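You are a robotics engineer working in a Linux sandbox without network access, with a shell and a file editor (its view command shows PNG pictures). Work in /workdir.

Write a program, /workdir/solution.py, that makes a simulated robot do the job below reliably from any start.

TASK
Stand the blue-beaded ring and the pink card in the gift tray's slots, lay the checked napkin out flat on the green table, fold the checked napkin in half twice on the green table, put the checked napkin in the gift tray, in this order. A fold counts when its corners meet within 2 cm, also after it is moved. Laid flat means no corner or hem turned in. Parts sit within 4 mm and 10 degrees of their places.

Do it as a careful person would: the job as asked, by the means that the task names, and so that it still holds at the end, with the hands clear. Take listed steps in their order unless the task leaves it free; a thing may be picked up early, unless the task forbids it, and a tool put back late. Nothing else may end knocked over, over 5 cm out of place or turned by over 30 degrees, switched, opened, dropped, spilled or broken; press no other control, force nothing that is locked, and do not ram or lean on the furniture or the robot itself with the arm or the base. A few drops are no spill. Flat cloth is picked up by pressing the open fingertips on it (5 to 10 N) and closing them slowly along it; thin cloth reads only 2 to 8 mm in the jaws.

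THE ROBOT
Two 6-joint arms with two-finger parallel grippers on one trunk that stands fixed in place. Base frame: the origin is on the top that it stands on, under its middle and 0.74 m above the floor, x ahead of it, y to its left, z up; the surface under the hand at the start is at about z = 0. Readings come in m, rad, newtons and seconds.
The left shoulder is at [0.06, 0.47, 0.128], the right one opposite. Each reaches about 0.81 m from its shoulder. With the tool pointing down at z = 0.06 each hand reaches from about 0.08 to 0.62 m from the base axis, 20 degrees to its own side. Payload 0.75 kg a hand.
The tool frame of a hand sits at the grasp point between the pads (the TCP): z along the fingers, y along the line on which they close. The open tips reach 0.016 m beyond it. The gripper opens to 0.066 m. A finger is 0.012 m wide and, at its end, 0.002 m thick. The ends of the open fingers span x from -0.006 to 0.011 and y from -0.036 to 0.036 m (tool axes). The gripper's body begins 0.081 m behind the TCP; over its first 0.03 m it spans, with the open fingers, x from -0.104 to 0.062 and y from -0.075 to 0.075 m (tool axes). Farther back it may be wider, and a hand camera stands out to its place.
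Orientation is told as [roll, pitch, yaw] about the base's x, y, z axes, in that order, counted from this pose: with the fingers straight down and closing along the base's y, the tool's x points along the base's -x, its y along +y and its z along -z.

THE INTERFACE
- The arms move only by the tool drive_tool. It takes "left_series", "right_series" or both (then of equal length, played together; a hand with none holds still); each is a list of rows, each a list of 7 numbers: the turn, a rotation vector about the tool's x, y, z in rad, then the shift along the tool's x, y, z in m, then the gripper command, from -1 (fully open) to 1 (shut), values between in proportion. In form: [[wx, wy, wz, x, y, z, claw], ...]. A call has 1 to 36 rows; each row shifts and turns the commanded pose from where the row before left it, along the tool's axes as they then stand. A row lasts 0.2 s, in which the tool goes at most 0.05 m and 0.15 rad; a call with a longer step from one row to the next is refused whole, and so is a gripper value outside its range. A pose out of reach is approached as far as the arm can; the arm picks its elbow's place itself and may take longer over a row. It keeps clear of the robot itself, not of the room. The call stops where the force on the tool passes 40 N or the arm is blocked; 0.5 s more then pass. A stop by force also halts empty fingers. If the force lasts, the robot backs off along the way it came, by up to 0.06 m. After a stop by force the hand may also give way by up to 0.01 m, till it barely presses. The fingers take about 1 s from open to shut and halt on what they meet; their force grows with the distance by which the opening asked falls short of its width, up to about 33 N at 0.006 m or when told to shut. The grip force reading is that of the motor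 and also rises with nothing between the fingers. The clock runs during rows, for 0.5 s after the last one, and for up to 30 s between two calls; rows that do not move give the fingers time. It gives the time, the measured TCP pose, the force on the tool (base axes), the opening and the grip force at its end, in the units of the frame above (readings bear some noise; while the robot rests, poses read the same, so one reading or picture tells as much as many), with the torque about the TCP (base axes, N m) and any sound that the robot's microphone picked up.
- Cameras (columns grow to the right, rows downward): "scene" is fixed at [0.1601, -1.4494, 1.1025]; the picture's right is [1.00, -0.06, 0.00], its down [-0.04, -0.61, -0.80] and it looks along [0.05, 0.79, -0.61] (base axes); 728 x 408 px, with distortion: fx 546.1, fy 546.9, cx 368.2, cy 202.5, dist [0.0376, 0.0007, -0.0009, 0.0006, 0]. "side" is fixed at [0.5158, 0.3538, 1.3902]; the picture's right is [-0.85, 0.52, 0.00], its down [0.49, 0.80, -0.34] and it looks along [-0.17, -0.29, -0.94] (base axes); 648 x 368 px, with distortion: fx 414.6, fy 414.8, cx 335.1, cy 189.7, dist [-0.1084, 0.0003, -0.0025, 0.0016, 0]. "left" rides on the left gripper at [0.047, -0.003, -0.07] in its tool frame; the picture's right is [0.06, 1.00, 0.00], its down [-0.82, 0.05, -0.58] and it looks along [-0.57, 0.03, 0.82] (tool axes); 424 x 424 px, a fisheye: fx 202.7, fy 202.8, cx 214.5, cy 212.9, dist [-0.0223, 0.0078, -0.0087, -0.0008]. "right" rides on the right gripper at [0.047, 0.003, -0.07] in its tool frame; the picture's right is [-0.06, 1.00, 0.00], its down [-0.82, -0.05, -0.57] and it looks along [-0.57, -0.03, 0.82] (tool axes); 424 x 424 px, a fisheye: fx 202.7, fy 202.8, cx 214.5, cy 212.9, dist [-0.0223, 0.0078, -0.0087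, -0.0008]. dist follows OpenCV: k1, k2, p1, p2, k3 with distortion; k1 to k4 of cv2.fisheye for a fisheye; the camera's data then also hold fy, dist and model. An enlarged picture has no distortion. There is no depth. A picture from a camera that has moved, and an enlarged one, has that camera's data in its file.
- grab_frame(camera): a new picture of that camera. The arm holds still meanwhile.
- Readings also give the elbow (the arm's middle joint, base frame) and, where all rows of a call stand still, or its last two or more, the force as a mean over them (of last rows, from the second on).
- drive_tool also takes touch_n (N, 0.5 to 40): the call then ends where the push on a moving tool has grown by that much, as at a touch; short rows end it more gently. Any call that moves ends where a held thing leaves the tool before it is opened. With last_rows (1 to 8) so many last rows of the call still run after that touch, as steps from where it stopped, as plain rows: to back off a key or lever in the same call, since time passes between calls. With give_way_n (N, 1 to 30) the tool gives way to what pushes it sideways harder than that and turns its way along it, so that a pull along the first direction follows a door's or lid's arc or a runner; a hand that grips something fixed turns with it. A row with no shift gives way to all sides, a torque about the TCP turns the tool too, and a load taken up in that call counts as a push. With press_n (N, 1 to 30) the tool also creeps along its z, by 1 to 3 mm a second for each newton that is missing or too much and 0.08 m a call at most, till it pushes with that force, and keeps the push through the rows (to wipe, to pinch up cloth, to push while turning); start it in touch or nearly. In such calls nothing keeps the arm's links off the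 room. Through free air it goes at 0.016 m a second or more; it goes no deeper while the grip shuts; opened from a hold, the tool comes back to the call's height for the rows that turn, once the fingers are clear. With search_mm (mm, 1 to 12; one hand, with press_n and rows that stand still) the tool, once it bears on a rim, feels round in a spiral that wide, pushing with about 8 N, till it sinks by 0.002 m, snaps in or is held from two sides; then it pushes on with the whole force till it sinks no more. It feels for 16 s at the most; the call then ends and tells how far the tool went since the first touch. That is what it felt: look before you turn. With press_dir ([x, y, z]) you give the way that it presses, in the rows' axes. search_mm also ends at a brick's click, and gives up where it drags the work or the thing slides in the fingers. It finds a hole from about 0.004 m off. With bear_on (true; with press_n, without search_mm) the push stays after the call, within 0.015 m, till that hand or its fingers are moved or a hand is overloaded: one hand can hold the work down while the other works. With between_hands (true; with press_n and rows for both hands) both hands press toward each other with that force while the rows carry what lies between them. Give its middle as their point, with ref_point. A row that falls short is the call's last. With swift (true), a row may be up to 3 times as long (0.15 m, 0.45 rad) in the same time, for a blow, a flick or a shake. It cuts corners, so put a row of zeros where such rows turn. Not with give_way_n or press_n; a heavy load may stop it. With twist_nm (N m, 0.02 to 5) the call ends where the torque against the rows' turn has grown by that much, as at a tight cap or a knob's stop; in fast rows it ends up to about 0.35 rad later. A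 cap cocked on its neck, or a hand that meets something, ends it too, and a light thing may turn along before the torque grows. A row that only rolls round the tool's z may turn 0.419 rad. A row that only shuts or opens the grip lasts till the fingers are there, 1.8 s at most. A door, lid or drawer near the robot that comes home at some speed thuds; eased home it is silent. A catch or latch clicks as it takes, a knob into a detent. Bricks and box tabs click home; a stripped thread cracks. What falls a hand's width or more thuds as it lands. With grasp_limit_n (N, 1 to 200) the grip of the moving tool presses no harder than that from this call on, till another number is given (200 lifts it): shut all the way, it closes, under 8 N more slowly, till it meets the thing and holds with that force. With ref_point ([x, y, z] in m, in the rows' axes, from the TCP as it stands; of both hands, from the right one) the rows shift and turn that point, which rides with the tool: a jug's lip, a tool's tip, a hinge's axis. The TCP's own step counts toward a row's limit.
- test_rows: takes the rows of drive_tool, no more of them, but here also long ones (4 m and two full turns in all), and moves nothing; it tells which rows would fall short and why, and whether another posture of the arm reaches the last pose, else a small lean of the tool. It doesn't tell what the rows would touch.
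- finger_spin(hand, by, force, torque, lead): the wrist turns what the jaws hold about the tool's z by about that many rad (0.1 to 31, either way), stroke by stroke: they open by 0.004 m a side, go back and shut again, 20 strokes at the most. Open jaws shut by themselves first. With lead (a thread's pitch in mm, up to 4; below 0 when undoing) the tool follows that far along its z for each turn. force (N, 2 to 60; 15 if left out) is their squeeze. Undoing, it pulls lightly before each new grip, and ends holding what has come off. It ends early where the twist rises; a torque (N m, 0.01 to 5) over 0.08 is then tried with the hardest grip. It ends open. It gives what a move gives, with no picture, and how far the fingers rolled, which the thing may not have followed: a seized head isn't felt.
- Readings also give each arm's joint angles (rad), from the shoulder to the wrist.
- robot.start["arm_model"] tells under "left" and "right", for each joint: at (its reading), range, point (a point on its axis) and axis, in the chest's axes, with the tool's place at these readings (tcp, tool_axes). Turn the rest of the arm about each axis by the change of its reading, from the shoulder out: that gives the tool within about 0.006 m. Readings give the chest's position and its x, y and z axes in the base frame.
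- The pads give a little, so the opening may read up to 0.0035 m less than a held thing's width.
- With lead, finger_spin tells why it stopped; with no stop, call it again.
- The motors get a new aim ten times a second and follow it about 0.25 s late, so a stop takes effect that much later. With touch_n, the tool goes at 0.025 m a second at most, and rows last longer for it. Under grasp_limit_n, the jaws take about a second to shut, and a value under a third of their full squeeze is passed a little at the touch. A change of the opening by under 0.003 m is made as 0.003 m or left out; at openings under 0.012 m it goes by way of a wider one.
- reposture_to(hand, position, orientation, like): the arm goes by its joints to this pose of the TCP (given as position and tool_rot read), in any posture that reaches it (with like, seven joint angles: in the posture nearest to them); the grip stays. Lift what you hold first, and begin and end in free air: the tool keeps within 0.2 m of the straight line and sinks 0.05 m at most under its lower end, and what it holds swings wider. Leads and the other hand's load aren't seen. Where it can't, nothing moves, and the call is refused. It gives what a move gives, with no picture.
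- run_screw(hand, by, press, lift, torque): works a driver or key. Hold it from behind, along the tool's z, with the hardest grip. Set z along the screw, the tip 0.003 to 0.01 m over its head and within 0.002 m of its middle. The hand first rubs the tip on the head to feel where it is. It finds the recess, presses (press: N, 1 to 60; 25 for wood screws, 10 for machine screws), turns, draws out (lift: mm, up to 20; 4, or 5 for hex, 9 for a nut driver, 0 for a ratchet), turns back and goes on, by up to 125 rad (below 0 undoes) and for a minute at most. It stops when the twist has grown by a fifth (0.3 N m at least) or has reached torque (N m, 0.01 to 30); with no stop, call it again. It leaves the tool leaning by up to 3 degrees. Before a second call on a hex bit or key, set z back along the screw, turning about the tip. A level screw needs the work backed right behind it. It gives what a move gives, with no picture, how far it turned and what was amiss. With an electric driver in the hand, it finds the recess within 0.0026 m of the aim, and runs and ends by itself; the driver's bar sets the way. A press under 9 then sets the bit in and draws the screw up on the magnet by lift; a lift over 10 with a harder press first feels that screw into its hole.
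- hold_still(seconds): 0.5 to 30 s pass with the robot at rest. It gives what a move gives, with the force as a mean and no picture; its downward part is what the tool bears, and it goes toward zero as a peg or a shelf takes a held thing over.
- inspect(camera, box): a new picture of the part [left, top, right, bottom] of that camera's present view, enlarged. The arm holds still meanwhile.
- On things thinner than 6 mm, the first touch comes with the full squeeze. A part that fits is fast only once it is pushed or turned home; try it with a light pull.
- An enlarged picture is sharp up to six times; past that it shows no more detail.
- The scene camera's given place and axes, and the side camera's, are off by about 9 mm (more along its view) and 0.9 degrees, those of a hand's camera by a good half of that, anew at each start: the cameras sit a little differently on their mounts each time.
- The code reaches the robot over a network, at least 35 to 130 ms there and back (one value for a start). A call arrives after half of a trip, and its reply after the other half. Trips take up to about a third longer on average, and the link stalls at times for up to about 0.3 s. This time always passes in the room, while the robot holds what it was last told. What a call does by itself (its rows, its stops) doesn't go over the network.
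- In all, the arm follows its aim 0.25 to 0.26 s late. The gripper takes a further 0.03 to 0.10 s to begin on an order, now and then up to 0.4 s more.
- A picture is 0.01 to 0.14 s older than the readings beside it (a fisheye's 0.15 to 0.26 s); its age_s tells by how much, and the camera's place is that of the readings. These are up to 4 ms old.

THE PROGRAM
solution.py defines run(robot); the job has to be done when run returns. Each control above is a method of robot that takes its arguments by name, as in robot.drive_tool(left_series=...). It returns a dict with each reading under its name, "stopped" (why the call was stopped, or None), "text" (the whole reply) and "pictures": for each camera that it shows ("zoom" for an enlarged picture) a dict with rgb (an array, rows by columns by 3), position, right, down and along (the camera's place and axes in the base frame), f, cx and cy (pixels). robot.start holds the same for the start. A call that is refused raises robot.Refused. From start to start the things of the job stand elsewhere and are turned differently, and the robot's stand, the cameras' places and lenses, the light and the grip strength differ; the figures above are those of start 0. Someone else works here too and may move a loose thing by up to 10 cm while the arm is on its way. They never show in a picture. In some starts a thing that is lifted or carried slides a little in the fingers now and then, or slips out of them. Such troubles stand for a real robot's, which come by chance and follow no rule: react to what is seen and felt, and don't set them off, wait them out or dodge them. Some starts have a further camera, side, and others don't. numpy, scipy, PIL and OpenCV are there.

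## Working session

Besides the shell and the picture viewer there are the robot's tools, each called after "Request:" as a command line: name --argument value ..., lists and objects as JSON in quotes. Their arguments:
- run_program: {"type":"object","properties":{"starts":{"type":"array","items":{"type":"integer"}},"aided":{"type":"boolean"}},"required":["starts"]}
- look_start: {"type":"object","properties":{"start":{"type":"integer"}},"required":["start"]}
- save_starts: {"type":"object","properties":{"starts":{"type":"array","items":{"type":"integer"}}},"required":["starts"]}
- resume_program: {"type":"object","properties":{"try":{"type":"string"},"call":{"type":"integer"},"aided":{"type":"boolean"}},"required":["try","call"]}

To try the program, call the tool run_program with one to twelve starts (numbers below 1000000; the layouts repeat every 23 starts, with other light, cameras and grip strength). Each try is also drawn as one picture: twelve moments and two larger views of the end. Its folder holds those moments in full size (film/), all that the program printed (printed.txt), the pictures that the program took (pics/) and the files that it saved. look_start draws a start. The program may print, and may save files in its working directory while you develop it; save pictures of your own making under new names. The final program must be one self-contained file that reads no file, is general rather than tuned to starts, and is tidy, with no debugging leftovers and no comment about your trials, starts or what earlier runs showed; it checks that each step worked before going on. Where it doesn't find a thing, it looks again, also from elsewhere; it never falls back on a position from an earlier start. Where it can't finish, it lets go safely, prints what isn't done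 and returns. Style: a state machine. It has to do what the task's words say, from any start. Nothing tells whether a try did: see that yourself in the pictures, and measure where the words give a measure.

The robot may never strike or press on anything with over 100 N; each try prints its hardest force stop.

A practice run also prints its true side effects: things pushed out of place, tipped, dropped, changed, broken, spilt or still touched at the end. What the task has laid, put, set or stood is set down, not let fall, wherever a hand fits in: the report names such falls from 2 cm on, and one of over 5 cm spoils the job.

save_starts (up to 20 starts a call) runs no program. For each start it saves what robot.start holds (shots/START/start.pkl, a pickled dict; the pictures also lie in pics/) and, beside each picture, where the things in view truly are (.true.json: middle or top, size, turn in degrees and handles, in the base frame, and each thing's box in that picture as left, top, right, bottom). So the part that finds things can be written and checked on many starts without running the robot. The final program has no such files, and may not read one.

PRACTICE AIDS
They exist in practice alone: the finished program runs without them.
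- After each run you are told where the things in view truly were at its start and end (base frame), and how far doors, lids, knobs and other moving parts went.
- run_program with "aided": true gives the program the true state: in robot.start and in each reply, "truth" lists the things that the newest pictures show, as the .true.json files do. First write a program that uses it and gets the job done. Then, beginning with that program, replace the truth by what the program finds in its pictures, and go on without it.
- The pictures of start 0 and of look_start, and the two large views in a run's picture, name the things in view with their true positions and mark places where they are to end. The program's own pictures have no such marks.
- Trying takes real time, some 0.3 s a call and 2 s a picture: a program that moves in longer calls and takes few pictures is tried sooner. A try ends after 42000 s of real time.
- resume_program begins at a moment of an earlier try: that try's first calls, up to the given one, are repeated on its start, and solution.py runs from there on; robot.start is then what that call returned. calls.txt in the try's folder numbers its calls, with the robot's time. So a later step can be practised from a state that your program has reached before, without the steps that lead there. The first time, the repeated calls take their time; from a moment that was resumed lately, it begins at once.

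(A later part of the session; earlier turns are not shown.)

```bash
cd /workdir && sed -n 520,560p src/g_cloth.py; cat src/h_parts.py
```

```text
    One finger keeps all layers pinned while the other one pushes the fold up against it, and later lets it down."""
    arm, forward = body.right, heading(bed.yaw - np.pi / 2)
    inset, bite = V['stow_inset'], V['stow_bite']
    for choice in pinch_choices(body, arm, Grip(fold + (bite / 2 - inset) * out, bearing(out)), [0])[:6]:
        yaw = yaw_of(choice.pose.R)
        last, held = yaw + wrap(bearing(forward) - bearing(out)), fold - inset * out
        rest = Pose(at_height(bed.centre + (0.085 - inset) * forward, 0.018), attitude(last))
        way = [(at_height(held, 0.03), yaw), (at_height(held + 0.04 * out, 0.06), yaw)] + [
            (at_height(bed.centre + along * forward, z), last) for along, z in ((-0.08, 0.06), (-0.02, 0.05))]
        path = {arm: carried({arm: way})[arm] + [shifted(rest, 0.008 * Z), rest]}
        try:
            body.plan(path, {arm: choice.q}, 0.08, skip=["arms", "bed"])
        except NoWay:
            continue
        tilt = rot(V['stow_tilt'] * np.cross(Z, out))
        start = {arm: Pose(choice.pose.p + 0.003 * Z, tilt @ choice.pose.R)}
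        approach(body, start, bite)
        press(body, start, 6)
        work_jaws(body, {arm: out}, 0.0)
        LOG('shut', start)
        LOG('cloth', 'taken')
        lift(body, [arm])
        body.follow(path, step=0.02, free=False, skip=["bed"])
        LOG('cloth', 'drawn')
        body.bear_down([arm], 3)
        work_jaws(body, {arm: forward}, bite)
        return withdraw(body, [arm])
    raise NoWay("the folded napkin can't be brought to the tray from there")
from g_cloth import *

# ---------------------------------------------------------------------------- handling the rigid things

FOOT = 0.078                    # length of the ring's and the card's lower edge
SLOT_LIP, SLOT_FLOOR = 0.025, 0.013

# A hand's pose in a thing's frame, with the opening beforehand and the width that is held.
Grasp = namedtuple("Grasp", "awkward pose opening width")
# A thing's place in the room, its shape, its height with all on it, its edges, how it may lie, and its grasps.
Item = namedtuple("Item", "place shape top edges spread grasps")
# A thing in a hand: its name, its frame in the hand's, balls round it, and the grasp.
Cargo = namedtuple("Cargo", "name held balls grasp")


def grasps_across(height, depths, opening, width, offsets=(0.0,), askews=(0.0,)):
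    """Grasps that close across a thing's length at a height, with the fingertips so much deeper; handiest first."""
    grasps = []
    for lean, depth, offset, askew, turn in itertools.product(np.arange(-12, 13) * 0.075, depths, offsets, askews, (0, np.pi)):
        R = attitude(turn + askew, lean)
        if offset * R[0, 2] < 0.015:
            awkward = 4 * lean ** 2 + 0.5 * lean + 4 * abs(askew) + 40 * abs(offset) + 80 * (depths[0] - depth)
            grasps.append(Grasp(awkward, Pose(offset * X + height * Z + depth * R[:, 2], R), opening, width))
    return sorted(grasps, key=lambda grasp: grasp.awkward)


def grasps_of_posts():
    """Grasps of the two large beads of either post, from aslant, that pass under the medallion."""
    grasps = []
    for rank, (outward, lean) in enumerate(np.radians([(45, 50), (40, 46), (40, 56), (55, 53)])):
        for side, face, turn in itertools.product((1, -1), (1, -1), (0, np.pi)):
            toward = -face * (np.pi / 2 + side * outward)
            R = attitude(toward + turn, lean, toward)
            grasps.append(Grasp(0.3 * rank + 0.1 * turn, Pose([side * 0.035, 0, 0.042] + 0.005 * R[:, 2], R), 0.028, 0.018))
    return sorted(grasps, key=lambda grasp: grasp.awkward)


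def fallen_ring_edges(picture, camera):
    return bead_edges(picture, camera) + ring_edges(picture, camera)[:int(camera[2] > RING.top + 0.02)]


STAND_GRASPS = grasps_across(0.017, [0.008], 0.044, 0.031, offsets=(0.0, 0.03, -0.03))
ITEMS = {"ring": Item("ring", RING, RING.top, ring_edges, STANDING,
                      grasps_across(0.0625, [0.026, 0.012], OPEN, 0.058, askews=(0, 0.25, -0.25, 0.45, -0.45))),
         "fallen ring": Item("ring", RING._replace(size=(0.088, 0.08)), 0.06, fallen_ring_edges, LOOSE, grasps_of_posts()),
         "cornered ring": Item("ring", RING, RING.top, ring_edges, STANDING, grasps_of_posts()),
         "card": Item("stand", STAND, CARD_TOP, wood_edges(STAND), STANDING,
                      grasps_across(0.05, [0.018, 0.006], 0.02, 0.001, offsets=(0.0, 0.025, -0.025))),
         "full stand": Item("stand", STAND, CARD_TOP, wood_edges(STAND), STANDING, STAND_GRASPS),
         "stand": Item("stand", STAND, STAND.top, wood_edges(STAND), STANDING, STAND_GRASPS),
         "block": Item("block", BLOCK, BLOCK.top, wood_edges(BLOCK), STANDING,
                       grasps_across(0.018, [0.008], 0.052, 0.037, offsets=(0.0, 0.03, -0.03)))}


def look_at(body, arm, target, toward, distance=0.17):
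    """A list with a picture of the table round a point, the fingers leaning about toward a bearing; or an empty one."""
    poses, costs = [], []
    for lean, way, turn in itertools.product((0.1, 0.4, 0.7), np.arange(0, 6, np.pi / 4), (0, 1.2, -1.2)):
        R = attitude(bearing(target - arm.shoulder) + turn, lean, way)
        poses.append(Pose(at_height(target, 0.04) - R @ [arm.mount.p[0], 0, distance], R))
        costs.append(3 * norm(lean * heading(way) - 0.35 * heading(toward)))
    for choice in body.ranked(arm, poses, costs)[:4]:
        try:
            body.travel(body.alone(arm, choice.q), widths=None if arm.cargo else {arm: OPEN})
            return [body.look(arm)]
        except NoWay:
            continue
    return []


def find_tray(body, tray):
    """The tray's x, y and yaw, from looks at where it was and round there."""
    pictures = []
    for shift, toward in ((0 * X, 0.0), (0 * X, 2.5), (0.08 * Y, -1.5), (-0.08 * Y, 1.0), (0.08 * X, 0.5)):
        pictures += look_at(body, body.right, at_height(tray, 0) + shift, toward, 0.24)
        for guess in (tray, guess_tray(pictures)) if len(pictures) > 1 else ():
            seen, agreeing = (None, 0) if guess is None else fit_tray(pictures, guess)
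            LOG('tray', seen, agreeing)
            if agreeing > 0.4:
                return seen
    raise Unseen("the tray is nowhere to be seen")


def spot(room, name, pictures, centre, side):
    """A thing's frame in a square round a point, as these pictures show it; or None."""
    if name == "fallen ring":
        return spot_fallen_ring(pictures, room)
    search, item = Search(pictures, room, centre, side), ITEMS[name]
    if name == "ring":
        box = search.ring()
    elif name in ("card", "full stand"):
        box = search.stand()
    else:
        box = search.empty(item.shape, [box for key, box in room.boxes.items() if key in {"stand", "block"} - {item.place}])
    return box and frame_of(box)


def has_fallen(frame):
    return frame.R[2, 2] < 0.9


def note_place(room, name, frame):
    item = ITEMS["fallen ring" if name.endswith("ring") and has_fallen(frame) else name.replace("fallen ", "")]
    middle = frame.p + frame.R[:, 2] * item.shape.top / 2
    room.frames[item.place] = frame
    room.boxes[item.place] = Box(at_height(middle, 0), bearing(frame.R[:, 0]), item.shape.size, item.top + max(frame.p[2], 0))


def nearest_arm(body, point):
    return min(body.arms, key=lambda arm: norm(point - arm.shoulder))


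def confirm(body, name, frame):
    """A thing's frame as a look from close by shows it, or None if it isn't about there."""
    arm = nearest_arm(body, frame.p)
    if not look_at(body, arm, frame.p, bearing(frame.p - arm.shoulder), 0.14):
        return frame
    seen = measure(body, arm, name, frame, (0.01, 0.01, 0.008, 0.05, 0.08, 0.1) if name.endswith("ring") else None)
    if seen is None or has_fallen(seen) or box_distance(body.room.boxes["slots"], at_height(seen.p, 0)) < 0:
        return seen
    return level(seen, 0.0)


def find(body, name, near):
    """Find a thing by looking round a point in widening circles."""
    room, pictures = body.room, []
    places = [near + radius * heading(angle) for radius, angles in ((0, (0, 0)), (0.12, (0, 2, 4)), (0.3, range(6)))
              for angle in angles]
    for k, place in enumerate(place for place in places if room.on_table(place) > 0.03):
        arm = nearest_arm(body, place)
        pictures += look_at(body, arm, place, bearing(place - arm.shoulder) + 1.5 * (-1) ** k)
        for kind in [name] + ["fallen ring"] * (name == "ring") if len(pictures) > 1 else ():
            frame = spot(room, kind, pictures, near, 0.4 if k < 4 else 0.8)
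            frame = frame and confirm(body, kind, frame)
            if frame and name != "ring" and ITEMS[name].place in room.frames:
                frame = max(both_ways(frame), key=lambda way: way.R[:, 0] @ room.frames[ITEMS[name].place].R[:, 0])
            if frame:
                return note_place(room, name, frame)
    raise Unseen(f"the {name} is nowhere to be seen")


def level(frame, z):
    return Pose(at_height(frame.p, z), rot(bearing(frame.R[:, 0]) * Z))


def both_ways(frame, lift=0.0):
    return [compose(frame, Pose(lift * Z, rot(turn * Z))) for turn in (0, np.pi)]


def best_fit(picture, frame, edges, spread, slides=False):
    """Like refine; for a thing that may have slid in the fingers, also from where it may have slid to."""
    best = refine(picture, frame, edges, spread)
    for x, z in itertools.product((0, 0.012, -0.012), (-0.006, -0.02)) if slides else ():
        if best[1] < 0.7:
            best = max(best, refine(picture, shifted(frame, frame.R @ [x, 0, z]), edges, spread), key=lambda fit: fit[1])
    return best


def measure(body, arm, name, frame, spread=None):
    """A thing's frame as a close look shows it, or None if it isn't about there."""
    item = ITEMS[name]
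    picture = body.zoom(arm, frame.p + frame.R[:, 2] * (item.top - 0.02 if name == "fallen ring" else item.shape.top - 0.01), 0.065)
    seen, agreeing = best_fit(picture, frame, item.edges, spread or item.spread, slides=arm.cargo is not None)
    LOG('fit', picture, name, seen, agreeing, frame)
    return seen if agreeing > (0.27 if name == "full stand" else 0.42) else None


def cargo_of(name, grasp, frame_in_hand):
    """A thing in the hand. The card is given by its stand's frame, and lies flat between the pads."""
    held = frame_in_hand
    if name == "card":
        up, across = unit(held.R[:, 2] * [1, 0, 1]), np.sign(held.R[1, 1]) * Y
        held = Pose(held.p * [1, 0, 1] + CARD_FOOT * up, np.array([np.cross(across, up), across, up]).T)
    ring = name.endswith("ring")
    length, radius, foot = (0.092, 0.011, 0) if ring else (FOOT + 0.004, 0.008, 0) if name == "card" else (0.108, 0.018, -0.004)
    top = RING.top if ring else ITEMS[name].top
    balls = np.array([[x, 0, z, radius] for x in np.linspace(radius - length / 2, length / 2 - radius, 5)
                      for z in np.linspace(foot + radius, max(top - radius, foot + radius), 4)] + [[0, 0, 0.062, 0.03]] * ring)
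    return Cargo(name, held, np.c_[held.p + balls[:, :3] @ held.R.T, balls[:, 3]], grasp)


def clear_of(name, frame, pose):
    """How far a hand has to draw back from a grasp till its fingertips are above the thing."""
    return (ITEMS[name].top + max(frame.p[2], 0) + 0.002 - pose.p[2]) / -pose.R[2, 2]


def plan_carry(body, arm, start, goals, gap=0.0, skip=()):
    """Joint angles that carry the cargo from a posture to one of these frames, as low as the way allows.

    Frames near the first one are preferred, and the hand has to be able to draw back from there."""
    name, origin = arm.cargo.name, arm.pose_at(start)
    loose = [*skip, "napkin", "bed", "slots", ITEMS[name].place]
    ends = body.ranked(arm, [compose(goal, inverse(arm.cargo.held)) for goal in goals],
                       [100 * norm(goal.p - goals[0].p) for goal in goals], ["napkin", ITEMS[name].place])
    ends = [end for _, end, _ in ends[:20]
            if body.ranked(arm, [backed(end, clear_of(name, compose(end, arm.cargo.held), end) + 0.015)], skip=loose)]
    skip = [*skip] if name == "card" else [*skip, ITEMS[name].place]
    for rise, aside, end in itertools.product((0.016, 0.04, 0.065, 0.1), (0, 0.06, -0.06, 0.13, -0.13), ends[:5]):
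        z = max(origin.p[2] + rise, end.p[2])
        first, last = Pose(at_height(origin.p, z), origin.R), Pose(at_height(end.p, z), end.R)
        middle = shifted(blend(first, last, 0.5), aside * np.cross(Z, unit(last.p - first.p)))
        try:
            up = body.plan({arm: [first]}, {arm: start}, 0.008, loose)[arm]
            if body.clearance({arm: up[-1]}, skip=skip) < gap:
                continue
            over = body.plan({arm: [middle, last]}, {arm: up[-1]}, 0.025, skip)[arm]
            if min(body.clearance({arm: q}, skip=skip) for q in over) > gap:
                return up + over + body.plan({arm: [end]}, {arm: over[-1]}, 0.008, loose)[arm]
        except NoWay:
            continue
    raise NoWay(f"no free way to carry the {name}")


def choose_grasp(body, arm, name, goals):
    """The handiest grasp by which a hand can take a thing, and carry it to one of its goals if it has any; or None."""
    item, frame, width = ITEMS[name], body.room.frames[ITEMS[name].place], arm.width
    skip, choices = [item.place, "napkin", "bed"], []
    try:
        for grasp in item.grasps:
            pose, arm.width = compose(frame, grasp.pose), grasp.opening
            if sum(choice.cost < grasp.awkward for choice in choices) > 3 or pose.R[2, 2] > -0.55:
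                continue
            here = [body.ranked(arm, [backed(pose, by)], skip=skip) for by in (0, clear_of(name, frame, pose) + 0.025)]
            there = all(here) and body.ranked(arm, [compose(goal, grasp.pose) for goal in goals or [frame]],
                                              [100 * norm(goal.p - goals[0].p) for goal in goals] or None, skip)
            if there:
                choices.append(Choice(grasp.awkward + here[0][0].cost + there[0].cost, grasp, here[0][0].q))
        for _, grasp, q in sorted(choices, key=lambda choice: choice.cost)[:5]:
            arm.width, arm.cargo = grasp.width, cargo_of(name, grasp, inverse(grasp.pose))
            try:
                if not goals or plan_carry(body, arm, q, goals, 0.005, ["arms"]):
                    return grasp
            except NoWay:
                continue
        return None
    finally:
        arm.width, arm.cargo = width, None


def take(body, arm, name, grasp):
    """Close in on a thing, measuring it on the way, and grasp it."""
    item, room = ITEMS[name], body.room
    frame, skip = room.frames[item.place], [item.place, "napkin", "bed"]
    clear = clear_of(name, frame, compose(frame, grasp.pose))
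    above = arm.solve(backed(compose(frame, grasp.pose), clear + 0.025))
    body.travel(body.alone(arm, above), widths={arm: grasp.opening})
    for stops, step in (([clear + 0.012, clear], 0.006), ([0.0], 0.008)):
        frame = measure(body, arm, name, frame)
        if frame is None:
            raise Trouble(f"the {name} is not where it was")
        note_place(room, name, frame)
        body.follow({arm: [backed(compose(frame, grasp.pose), by) for by in stops]}, step=step, rest=1, skip=skip)
    LOG('at', arm, compose(inverse(compose(frame, grasp.pose)), arm.pose))
    body.grip({arm: max(grasp.width - 0.016, 0.0)})
    LOG('gripped', arm)
    frame = -0.009 < arm.gap - grasp.width < 0.002 and measure(body, arm, name, frame, LOOSE if item.place == "ring" else None)
    if not frame:
        body.grip({arm: grasp.opening})
        body.move({arm: backed(arm.aim, clear + 0.025)}, step=0.015, skip=skip)
        raise Trouble(f"the grasp of the {name} missed")
    note_place(room, "stand" if name == "card" else name, frame)
    room.homes.setdefault(item.place, level(frame, 0.0))
    arm.cargo = cargo_of(name, grasp._replace(width=arm.gap), compose(inverse(arm.pose), frame))


def check_cargo(body, arm):
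    """Measure anew how the cargo sits in the hand."""
    name, held, _, grasp = arm.cargo
    seen = measure(body, arm, name, compose(arm.pose, held), LOOSE)
    if seen is None:
        raise Trouble(f"the {name} is not in the hand as it was grasped")
    arm.cargo = cargo_of(name, grasp, compose(inverse(arm.pose), seen))


def carry(body, arm, goals):
    plan = plan_carry(body, arm, arm.goal, goals)
    if arm.cargo.name != "card":
        body.room.boxes.pop(ITEMS[arm.cargo.name].place, None)
    body.run({arm: plan}, rest=1)


def let_go(body, arm):
    """Open the jaws, draw back and note where the cargo stands; returns its frame.

    The ring tips over easily, so the open jaws are first centred over its foot."""
    name, held, _, grasp = arm.cargo
    frame, skip = compose(arm.pose, held), [ITEMS[name].place, "napkin", "bed", "slots"]
    arm.cargo = None
    if name != "card":
        note_place(body.room, name, frame)
    body.grip({arm: grasp.opening}, pace=0.004)
    arm.push = np.zeros(3)
    seen = name == "ring" and measure(body, arm, name, frame, LOOSE)
    if seen:
        frame, across = seen, arm.pose.R[:, 1]
        off = (seen.p + RIM[0, 2] * Z - arm.pose.p) @ across
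        LOG('centre', off)
        body.settle({arm: shifted(arm.pose, off * across)}, 0.0012, 2, skip)
    body.move({arm: backed(arm.aim, clear_of(name.replace("fallen ", ""), frame, arm.aim) + 0.025)},
              step=0.008, rest=1, skip=skip)
    return frame


def put_down(body, arm):
    """Stand the cargo on the table right below."""
    name, held = arm.cargo.name, arm.cargo.held
    frame = compose(arm.aim, held)
    body.follow({arm: [compose(level(frame, z), inverse(held)) for z in (0.008, 0.002)]},
                step=0.004, free=False, skip=["napkin"])
    body.bear_down([arm], 3)
    LOG('down', arm, compose(arm.pose, held))
    note_place(body.room, name, level(let_go(body, arm), 0.0))


def bring(body, arm, name, goals):
    """Move a thing to one of its goals; tells whether this hand can."""
    if arm.cargo is None:
        grasp = choose_grasp(body, arm, name, goals)
        if grasp is None:
            return False
        take(body, arm, name, grasp)
    carry(body, arm, goals)
    check_cargo(body, arm)
    put_down(body, arm)
    return True


def nudge_path(body, arm, frame, push, inward):
    """Poses of the shut fingers, in the stand's frame, that push its end on one side of the middle; or None."""
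    along, skip, starts, costs = np.sign(push) * X, ["stand", "napkin"], [], []
    for off, yaw, lean, aside in itertools.product((0.005, 0.0), (np.pi / 2, -np.pi / 2), (0.45, 0.6, 0.75), (0.7, 1.0, 1.6)):
        R = attitude(yaw, lean, bearing(along + aside * inward))
        leading = 0.005 * np.sign(R[:, 0] @ along) * R[:, 0]
        starts.append(compose(frame, Pose(0.012 * Z - (STAND.size[0] / 2 + 0.016) * along + off * inward - leading, R)))
        costs.append(-1000 * off)
    for _, start, q in body.ranked(arm, starts, costs, skip):
        last = shifted(start, push * frame.R[:, 0])
        path = [backed(start, 0.09), start, shifted(last, 0.012 * frame.R @ along), last, backed(last, 0.09)]
        try:
            rows = body.plan({arm: path}, {arm: q}, 0.02, skip + ["arms"])[arm]
        except NoWay:
            continue
        if all(arm.margin(row) > 0.04 and body.room.clearance(arm.balls(row), skip=skip) > 0.003 for row in rows):
            return [compose(inverse(frame), pose) for pose in path]
    return None


def plan_nudge(body, arm):
    """The lengthwise push, veering from the arm's base, after which the stand is surest to be within a grasp."""
    room, frame, width, options = body.room, body.room.frames["stand"], arm.width, []
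    inward = np.sign((arm.shoulder - frame.p) @ frame.R[:, 1]) * Y
    for push in (0.05, -0.05, 0.07, -0.07, 0.09, -0.09, 0.03, -0.03):
        outcomes = [compose(frame, Pose(0.9 * push * X - 0.01 * veer * abs(push) * inward, rot(-veer * push * inward[1] * Z)))
                    for veer in (0.0, 2.0, 4.0)]
        arm.width, graspable = 0.0, 0
        path = nudge_path(body, arm, frame, push, inward)
        for outcome in outcomes if path else ():
            note_place(room, "full stand", outcome)
            corners = rectangle(outcome.p, bearing(outcome.R[:, 0]), STAND.size, 0.0)
            if room.distance(corners, ["stand", "napkin"]).min() > 0.005:
                graspable += choose_grasp(body, arm, "full stand", []) is not None
        options.append((graspable - 5 * abs(push), push, path))
        if graspable == 3:
            break
    arm.width = width
    note_place(room, "full stand", frame)
    merit, push, path = max(options, key=lambda option: option[0])
    if merit < 0:
        raise Trouble("the card is out of reach")
    return push, path


def nudge_stand(body, arm):
    """Push the stand out from beside an arm's base."""
    room = body.room
    note_place(room, "full stand", confirm(body, "full stand", room.frames["stand"]) or room.frames["stand"])
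    push, path = plan_nudge(body, arm)
    body.travel(body.alone(arm, arm.solve(compose(room.frames["stand"], path[0]))), widths={arm: 0.0})
    frame = measure(body, arm, "full stand", room.frames["stand"])
    if frame is None:
        raise Trouble("the stand is not where it was")
    frame = level(frame, 0.0)
    room.homes.setdefault("stand", frame)
    body.follow({arm: [compose(frame, pose) for pose in path]}, step=0.008, free=False, skip=["stand", "napkin"])
    note_place(room, "full stand", shifted(frame, push * frame.R[:, 0]))
    find(body, "full stand", room.frames["stand"].p)


def places_near(frame):
    """Frames just above the table, at this one and then a little off it."""
    return [shifted(frame, 0.012 * Z)] + [
        Pose(frame.p + radius * heading(angle) + 0.012 * Z, rot(turn * Z) @ frame.R)
        for radius, turn in ((0.012, 0), (0.024, 0), (0.028, 0.25), (0.028, -0.25), (0.034, 0), (0.038, 0.25), (0.038, -0.25))
        for angle in np.arange(8) * np.pi / 4]


def hand_over_places(room, name):
    """Frames just above free table between the hands."""
    places = [np.array([x, y, 0.0]) for x in (0.26, 0.21, 0.31, 0.36) for y in (-0.01, -0.06)]
    place = max(places, key=lambda p: min(room.distance(p, [ITEMS[name].place]), 0.12) - 0.1 * norm(p - places[0]))
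    return [Pose(place + 0.012 * Z, rot(yaw * Z)) for yaw in np.arange(0, 6.2, np.pi / 4)]


def places_aside(room, frame):
    """Frames just above free table, near a block's and clear of the work with the napkin."""
    points = grid((0.3, 0.3), (0.6, 0.5), 0.0)[::10, ::10].reshape(-1, 3)
    goals = []
    for turn in (0, np.pi / 4, -np.pi / 4, np.pi / 2):
        yaw = bearing(frame.R[:, 0]) + turn
        corners = points[:, None] + rectangle((0, 0), yaw, BLOCK.size, 0.0)
        corners = np.concatenate([corners, (corners + np.roll(corners, 1, 1)) / 2], 1)
        room_left = np.minimum(box_distance(WORK, corners) + 0.015, room.distance(corners, ["block"])).min(1)
        cost = norm(points - frame.p) + 10 * np.maximum(0.035 - room_left, 0) + 0.03 * abs(turn)
        goals += [(cost[i], Pose(points[i] + 0.012 * Z, rot(yaw * Z))) for i in np.argsort(cost)[:3]]
    return [goal for _, goal in sorted(goals, key=lambda goal: goal[0])]


# ---------------------------------------------------------------------------- the tray's slots


def insert(body, arm, slot):
    """Sweep one end of the cargo down into the slot and against the slot's end, right it and lower it.

    Tells whether it came to rest on the slot's floor; if not, it is lifted out again."""
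    held = max(both_ways(arm.cargo.held), key=lambda way: (arm.pose.R @ way.R[:, 0]) @ slot.R[:, 0])

    def pose(along, z, tilt):
        corner = Pose(np.array([FOOT / 2 + along, 0, z]), rot(tilt * Y))
        return compose(compose(compose(slot, corner), Pose(-FOOT / 2 * X, np.eye(3))), inverse(held))

    def state(tag):  # dev
        LOG('slot', arm, tag, compose(inverse(slot), compose(compose(arm.pose, held), Pose(FOOT / 2 * X, np.eye(3)))))

    skip, tilt, dip = ["slots", "bed", ITEMS[arm.cargo.name].place], 0.12, SLOT_LIP - 0.005
    body.follow({arm: [pose(-0.03, 0.042, tilt), pose(-0.026, 0.034, tilt)]}, step=0.005, rest=1, skip=skip)
    body.settle({arm: pose(-0.023, 0.033, tilt)}, tries=2, skip=skip)
    state('hover')  # dev
    body.follow({arm: [pose(-0.007, SLOT_LIP - 0.002, tilt), pose(0.0025, dip, tilt)]}, step=0.002, free=False, skip=skip)
    state('slid')  # dev
    body.follow({arm: [pose(0.0025, dip, t) for t in np.linspace(tilt, 0, 7)[1:]] + [pose(0.0025, dip - 0.003, 0.0)]},
                step=0.002, free=False, skip=skip)
    body.move({arm: pose(0.0, SLOT_FLOOR + 0.001, 0.0)}, step=0.002, free=False, skip=skip)
    body.bear_down([arm], 2)
    state('home')  # dev
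    if compose(arm.pose, held).p[2] < (SLOT_FLOOR + SLOT_LIP) / 2:
        return True
    arm.push = np.zeros(3)
    body.move({arm: pose(0.0, 0.046, 0.0)}, step=0.005, rest=1, skip=skip)
    return False


def measure_slot(body, arm, name, slot):
    """The slot's frame as the hand that holds its part sees it."""
    beside = at_height(slot.p - compose(arm.pose, arm.cargo.held).p, 0)
    picture = body.zoom(arm, slot.p + 0.03 * Z + beside, 0.05)
    seen, agreeing = refine(picture, slot, slot_edges(name), (0.005, 0.005, 0.001, 1e-4, 1e-4, 0.02), arm.load)
    LOG('fit', picture, 'slot', seen, agreeing, slot)
    if agreeing < 0.25:
        raise Trouble(f"the {name}'s slot is not where it was")
    return Pose(at_height(seen.p, 0), seen.R) if agreeing > 0.45 else slot


def sound_card(body, arm, slot):
    """Stand the card beside its slot for a moment. That rights it in the fingers, and tells how low it hangs in them."""
    _, held, _, grasp = arm.cargo
    top, skip = SLOTTED["card"].top, ["slots", "bed", "stand"]
    body.settle({arm: shifted(arm.aim, at_height(slot.p + 0.01 * slot.R[:, 1] - compose(arm.aim, held).p, 0))}, tries=2, skip=skip)
    body.bear_down([arm], 8)
    lower = compose(arm.pose, held).p[2] - top
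    LOG('slot', arm, 'sounded', Pose(lower * Z, np.eye(3)))
    arm.cargo = cargo_of("card", grasp, shifted(held, -(lower + CARD_FOOT) * held.R[:, 2]))
    arm.push = np.zeros(3)
    body.move({arm: shifted(arm.aim, 0.012 * Z)}, step=0.006, skip=skip)


def slot_in(body, arm, name, slot):
    """Stand a part in its slot. Returns the slot's frame as seen, or None if this hand can't take the part."""
    if arm.cargo is None:
        grasp = choose_grasp(body, arm, name, both_ways(slot, 0.046))
        if grasp is None:
            return None
        take(body, arm, name, grasp)
    aside = -0.03 * np.sign(arm.cargo.held.R[0, 0]) * X if name == "ring" else 0.006 * Z
    carry(body, arm, [compose(frame, Pose(aside, np.eye(3))) for frame in both_ways(slot, 0.046)])
    if name == "ring":
        check_cargo(body, arm)
    slot = measure_slot(body, arm, name, slot)
    if name == "card":
        sound_card(body, arm, slot)
    if not insert(body, arm, slot):
        raise Trouble(f"the {name} did not go home in its slot")
    let_go(body, arm)
    if name == "card":
        body.room.boxes["card"] = Box(slot.p, bearing(slot.R[:, 0]), (FOOT, 0.01), SLOT_FLOOR + CARD_SIZE[1])
    return slot


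def is_seated(frame, slot):
    middle = compose(inverse(slot), compose(frame, Pose(0.034 * Z, np.eye(3))))
    off = np.abs(middle.p - (SLOT_FLOOR + 0.034) * Z)
    return (off < [0.007, 0.006, 0.0055]).all() and min(abs(middle.R[0, 0]), middle.R[2, 2]) > 0.99


def card_in_slot(body, arm, slot):
    """The card's frame as seen from over the napkin's bed, or None if it isn't about in its slot."""
    across = np.cross(slot.R[:, 0], Z)
    choices = body.ranked(arm, [Pose(slot.p - 0.07 * across + 0.11 * Z, attitude(bearing(across), lean)) for lean in (0, 0.2, 0.4)])
    body.travel(body.alone(arm, choices[0].q), widths={arm: OPEN})
    picture = body.zoom(arm, slot.p + 0.05 * Z, 0.07)
    seen, agreeing = refine(picture, shifted(slot, SLOT_FLOOR * Z), card_edges, (0.005, 0.002, 0.005, 0.05, 0.08, 0.03))
    LOG('fit', picture, 'card', seen, agreeing, shifted(slot, SLOT_FLOOR * Z))
    return seen if agreeing > 0.45 else None


def retake_card(body, arm, seen):
    """Grasp the card that stands askew in its slot."""
    grasp, skip = ITEMS["card"].grasps[0], ["card", "slots"]
    middle = compose(seen, Pose(0.032 * Z, np.eye(3))).p
    choices = body.ranked(arm, [Pose(middle, attitude(bearing(way.R[:, 0]))) for way in both_ways(seen)], skip=skip)
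    if not choices:
        raise NoWay("the card is out of reach")
    body.travel(body.alone(arm, arm.solve(backed(choices[0].pose, 0.06))), widths={arm: grasp.opening})
    body.move({arm: choices[0].pose}, step=0.008, rest=1, skip=skip)
    body.grip({arm: 0.0})
    del body.room.boxes["card"]
    arm.cargo = cargo_of("card", grasp, compose(inverse(arm.pose), shifted(seen, -CARD_FOOT * seen.R[:, 2])))
```

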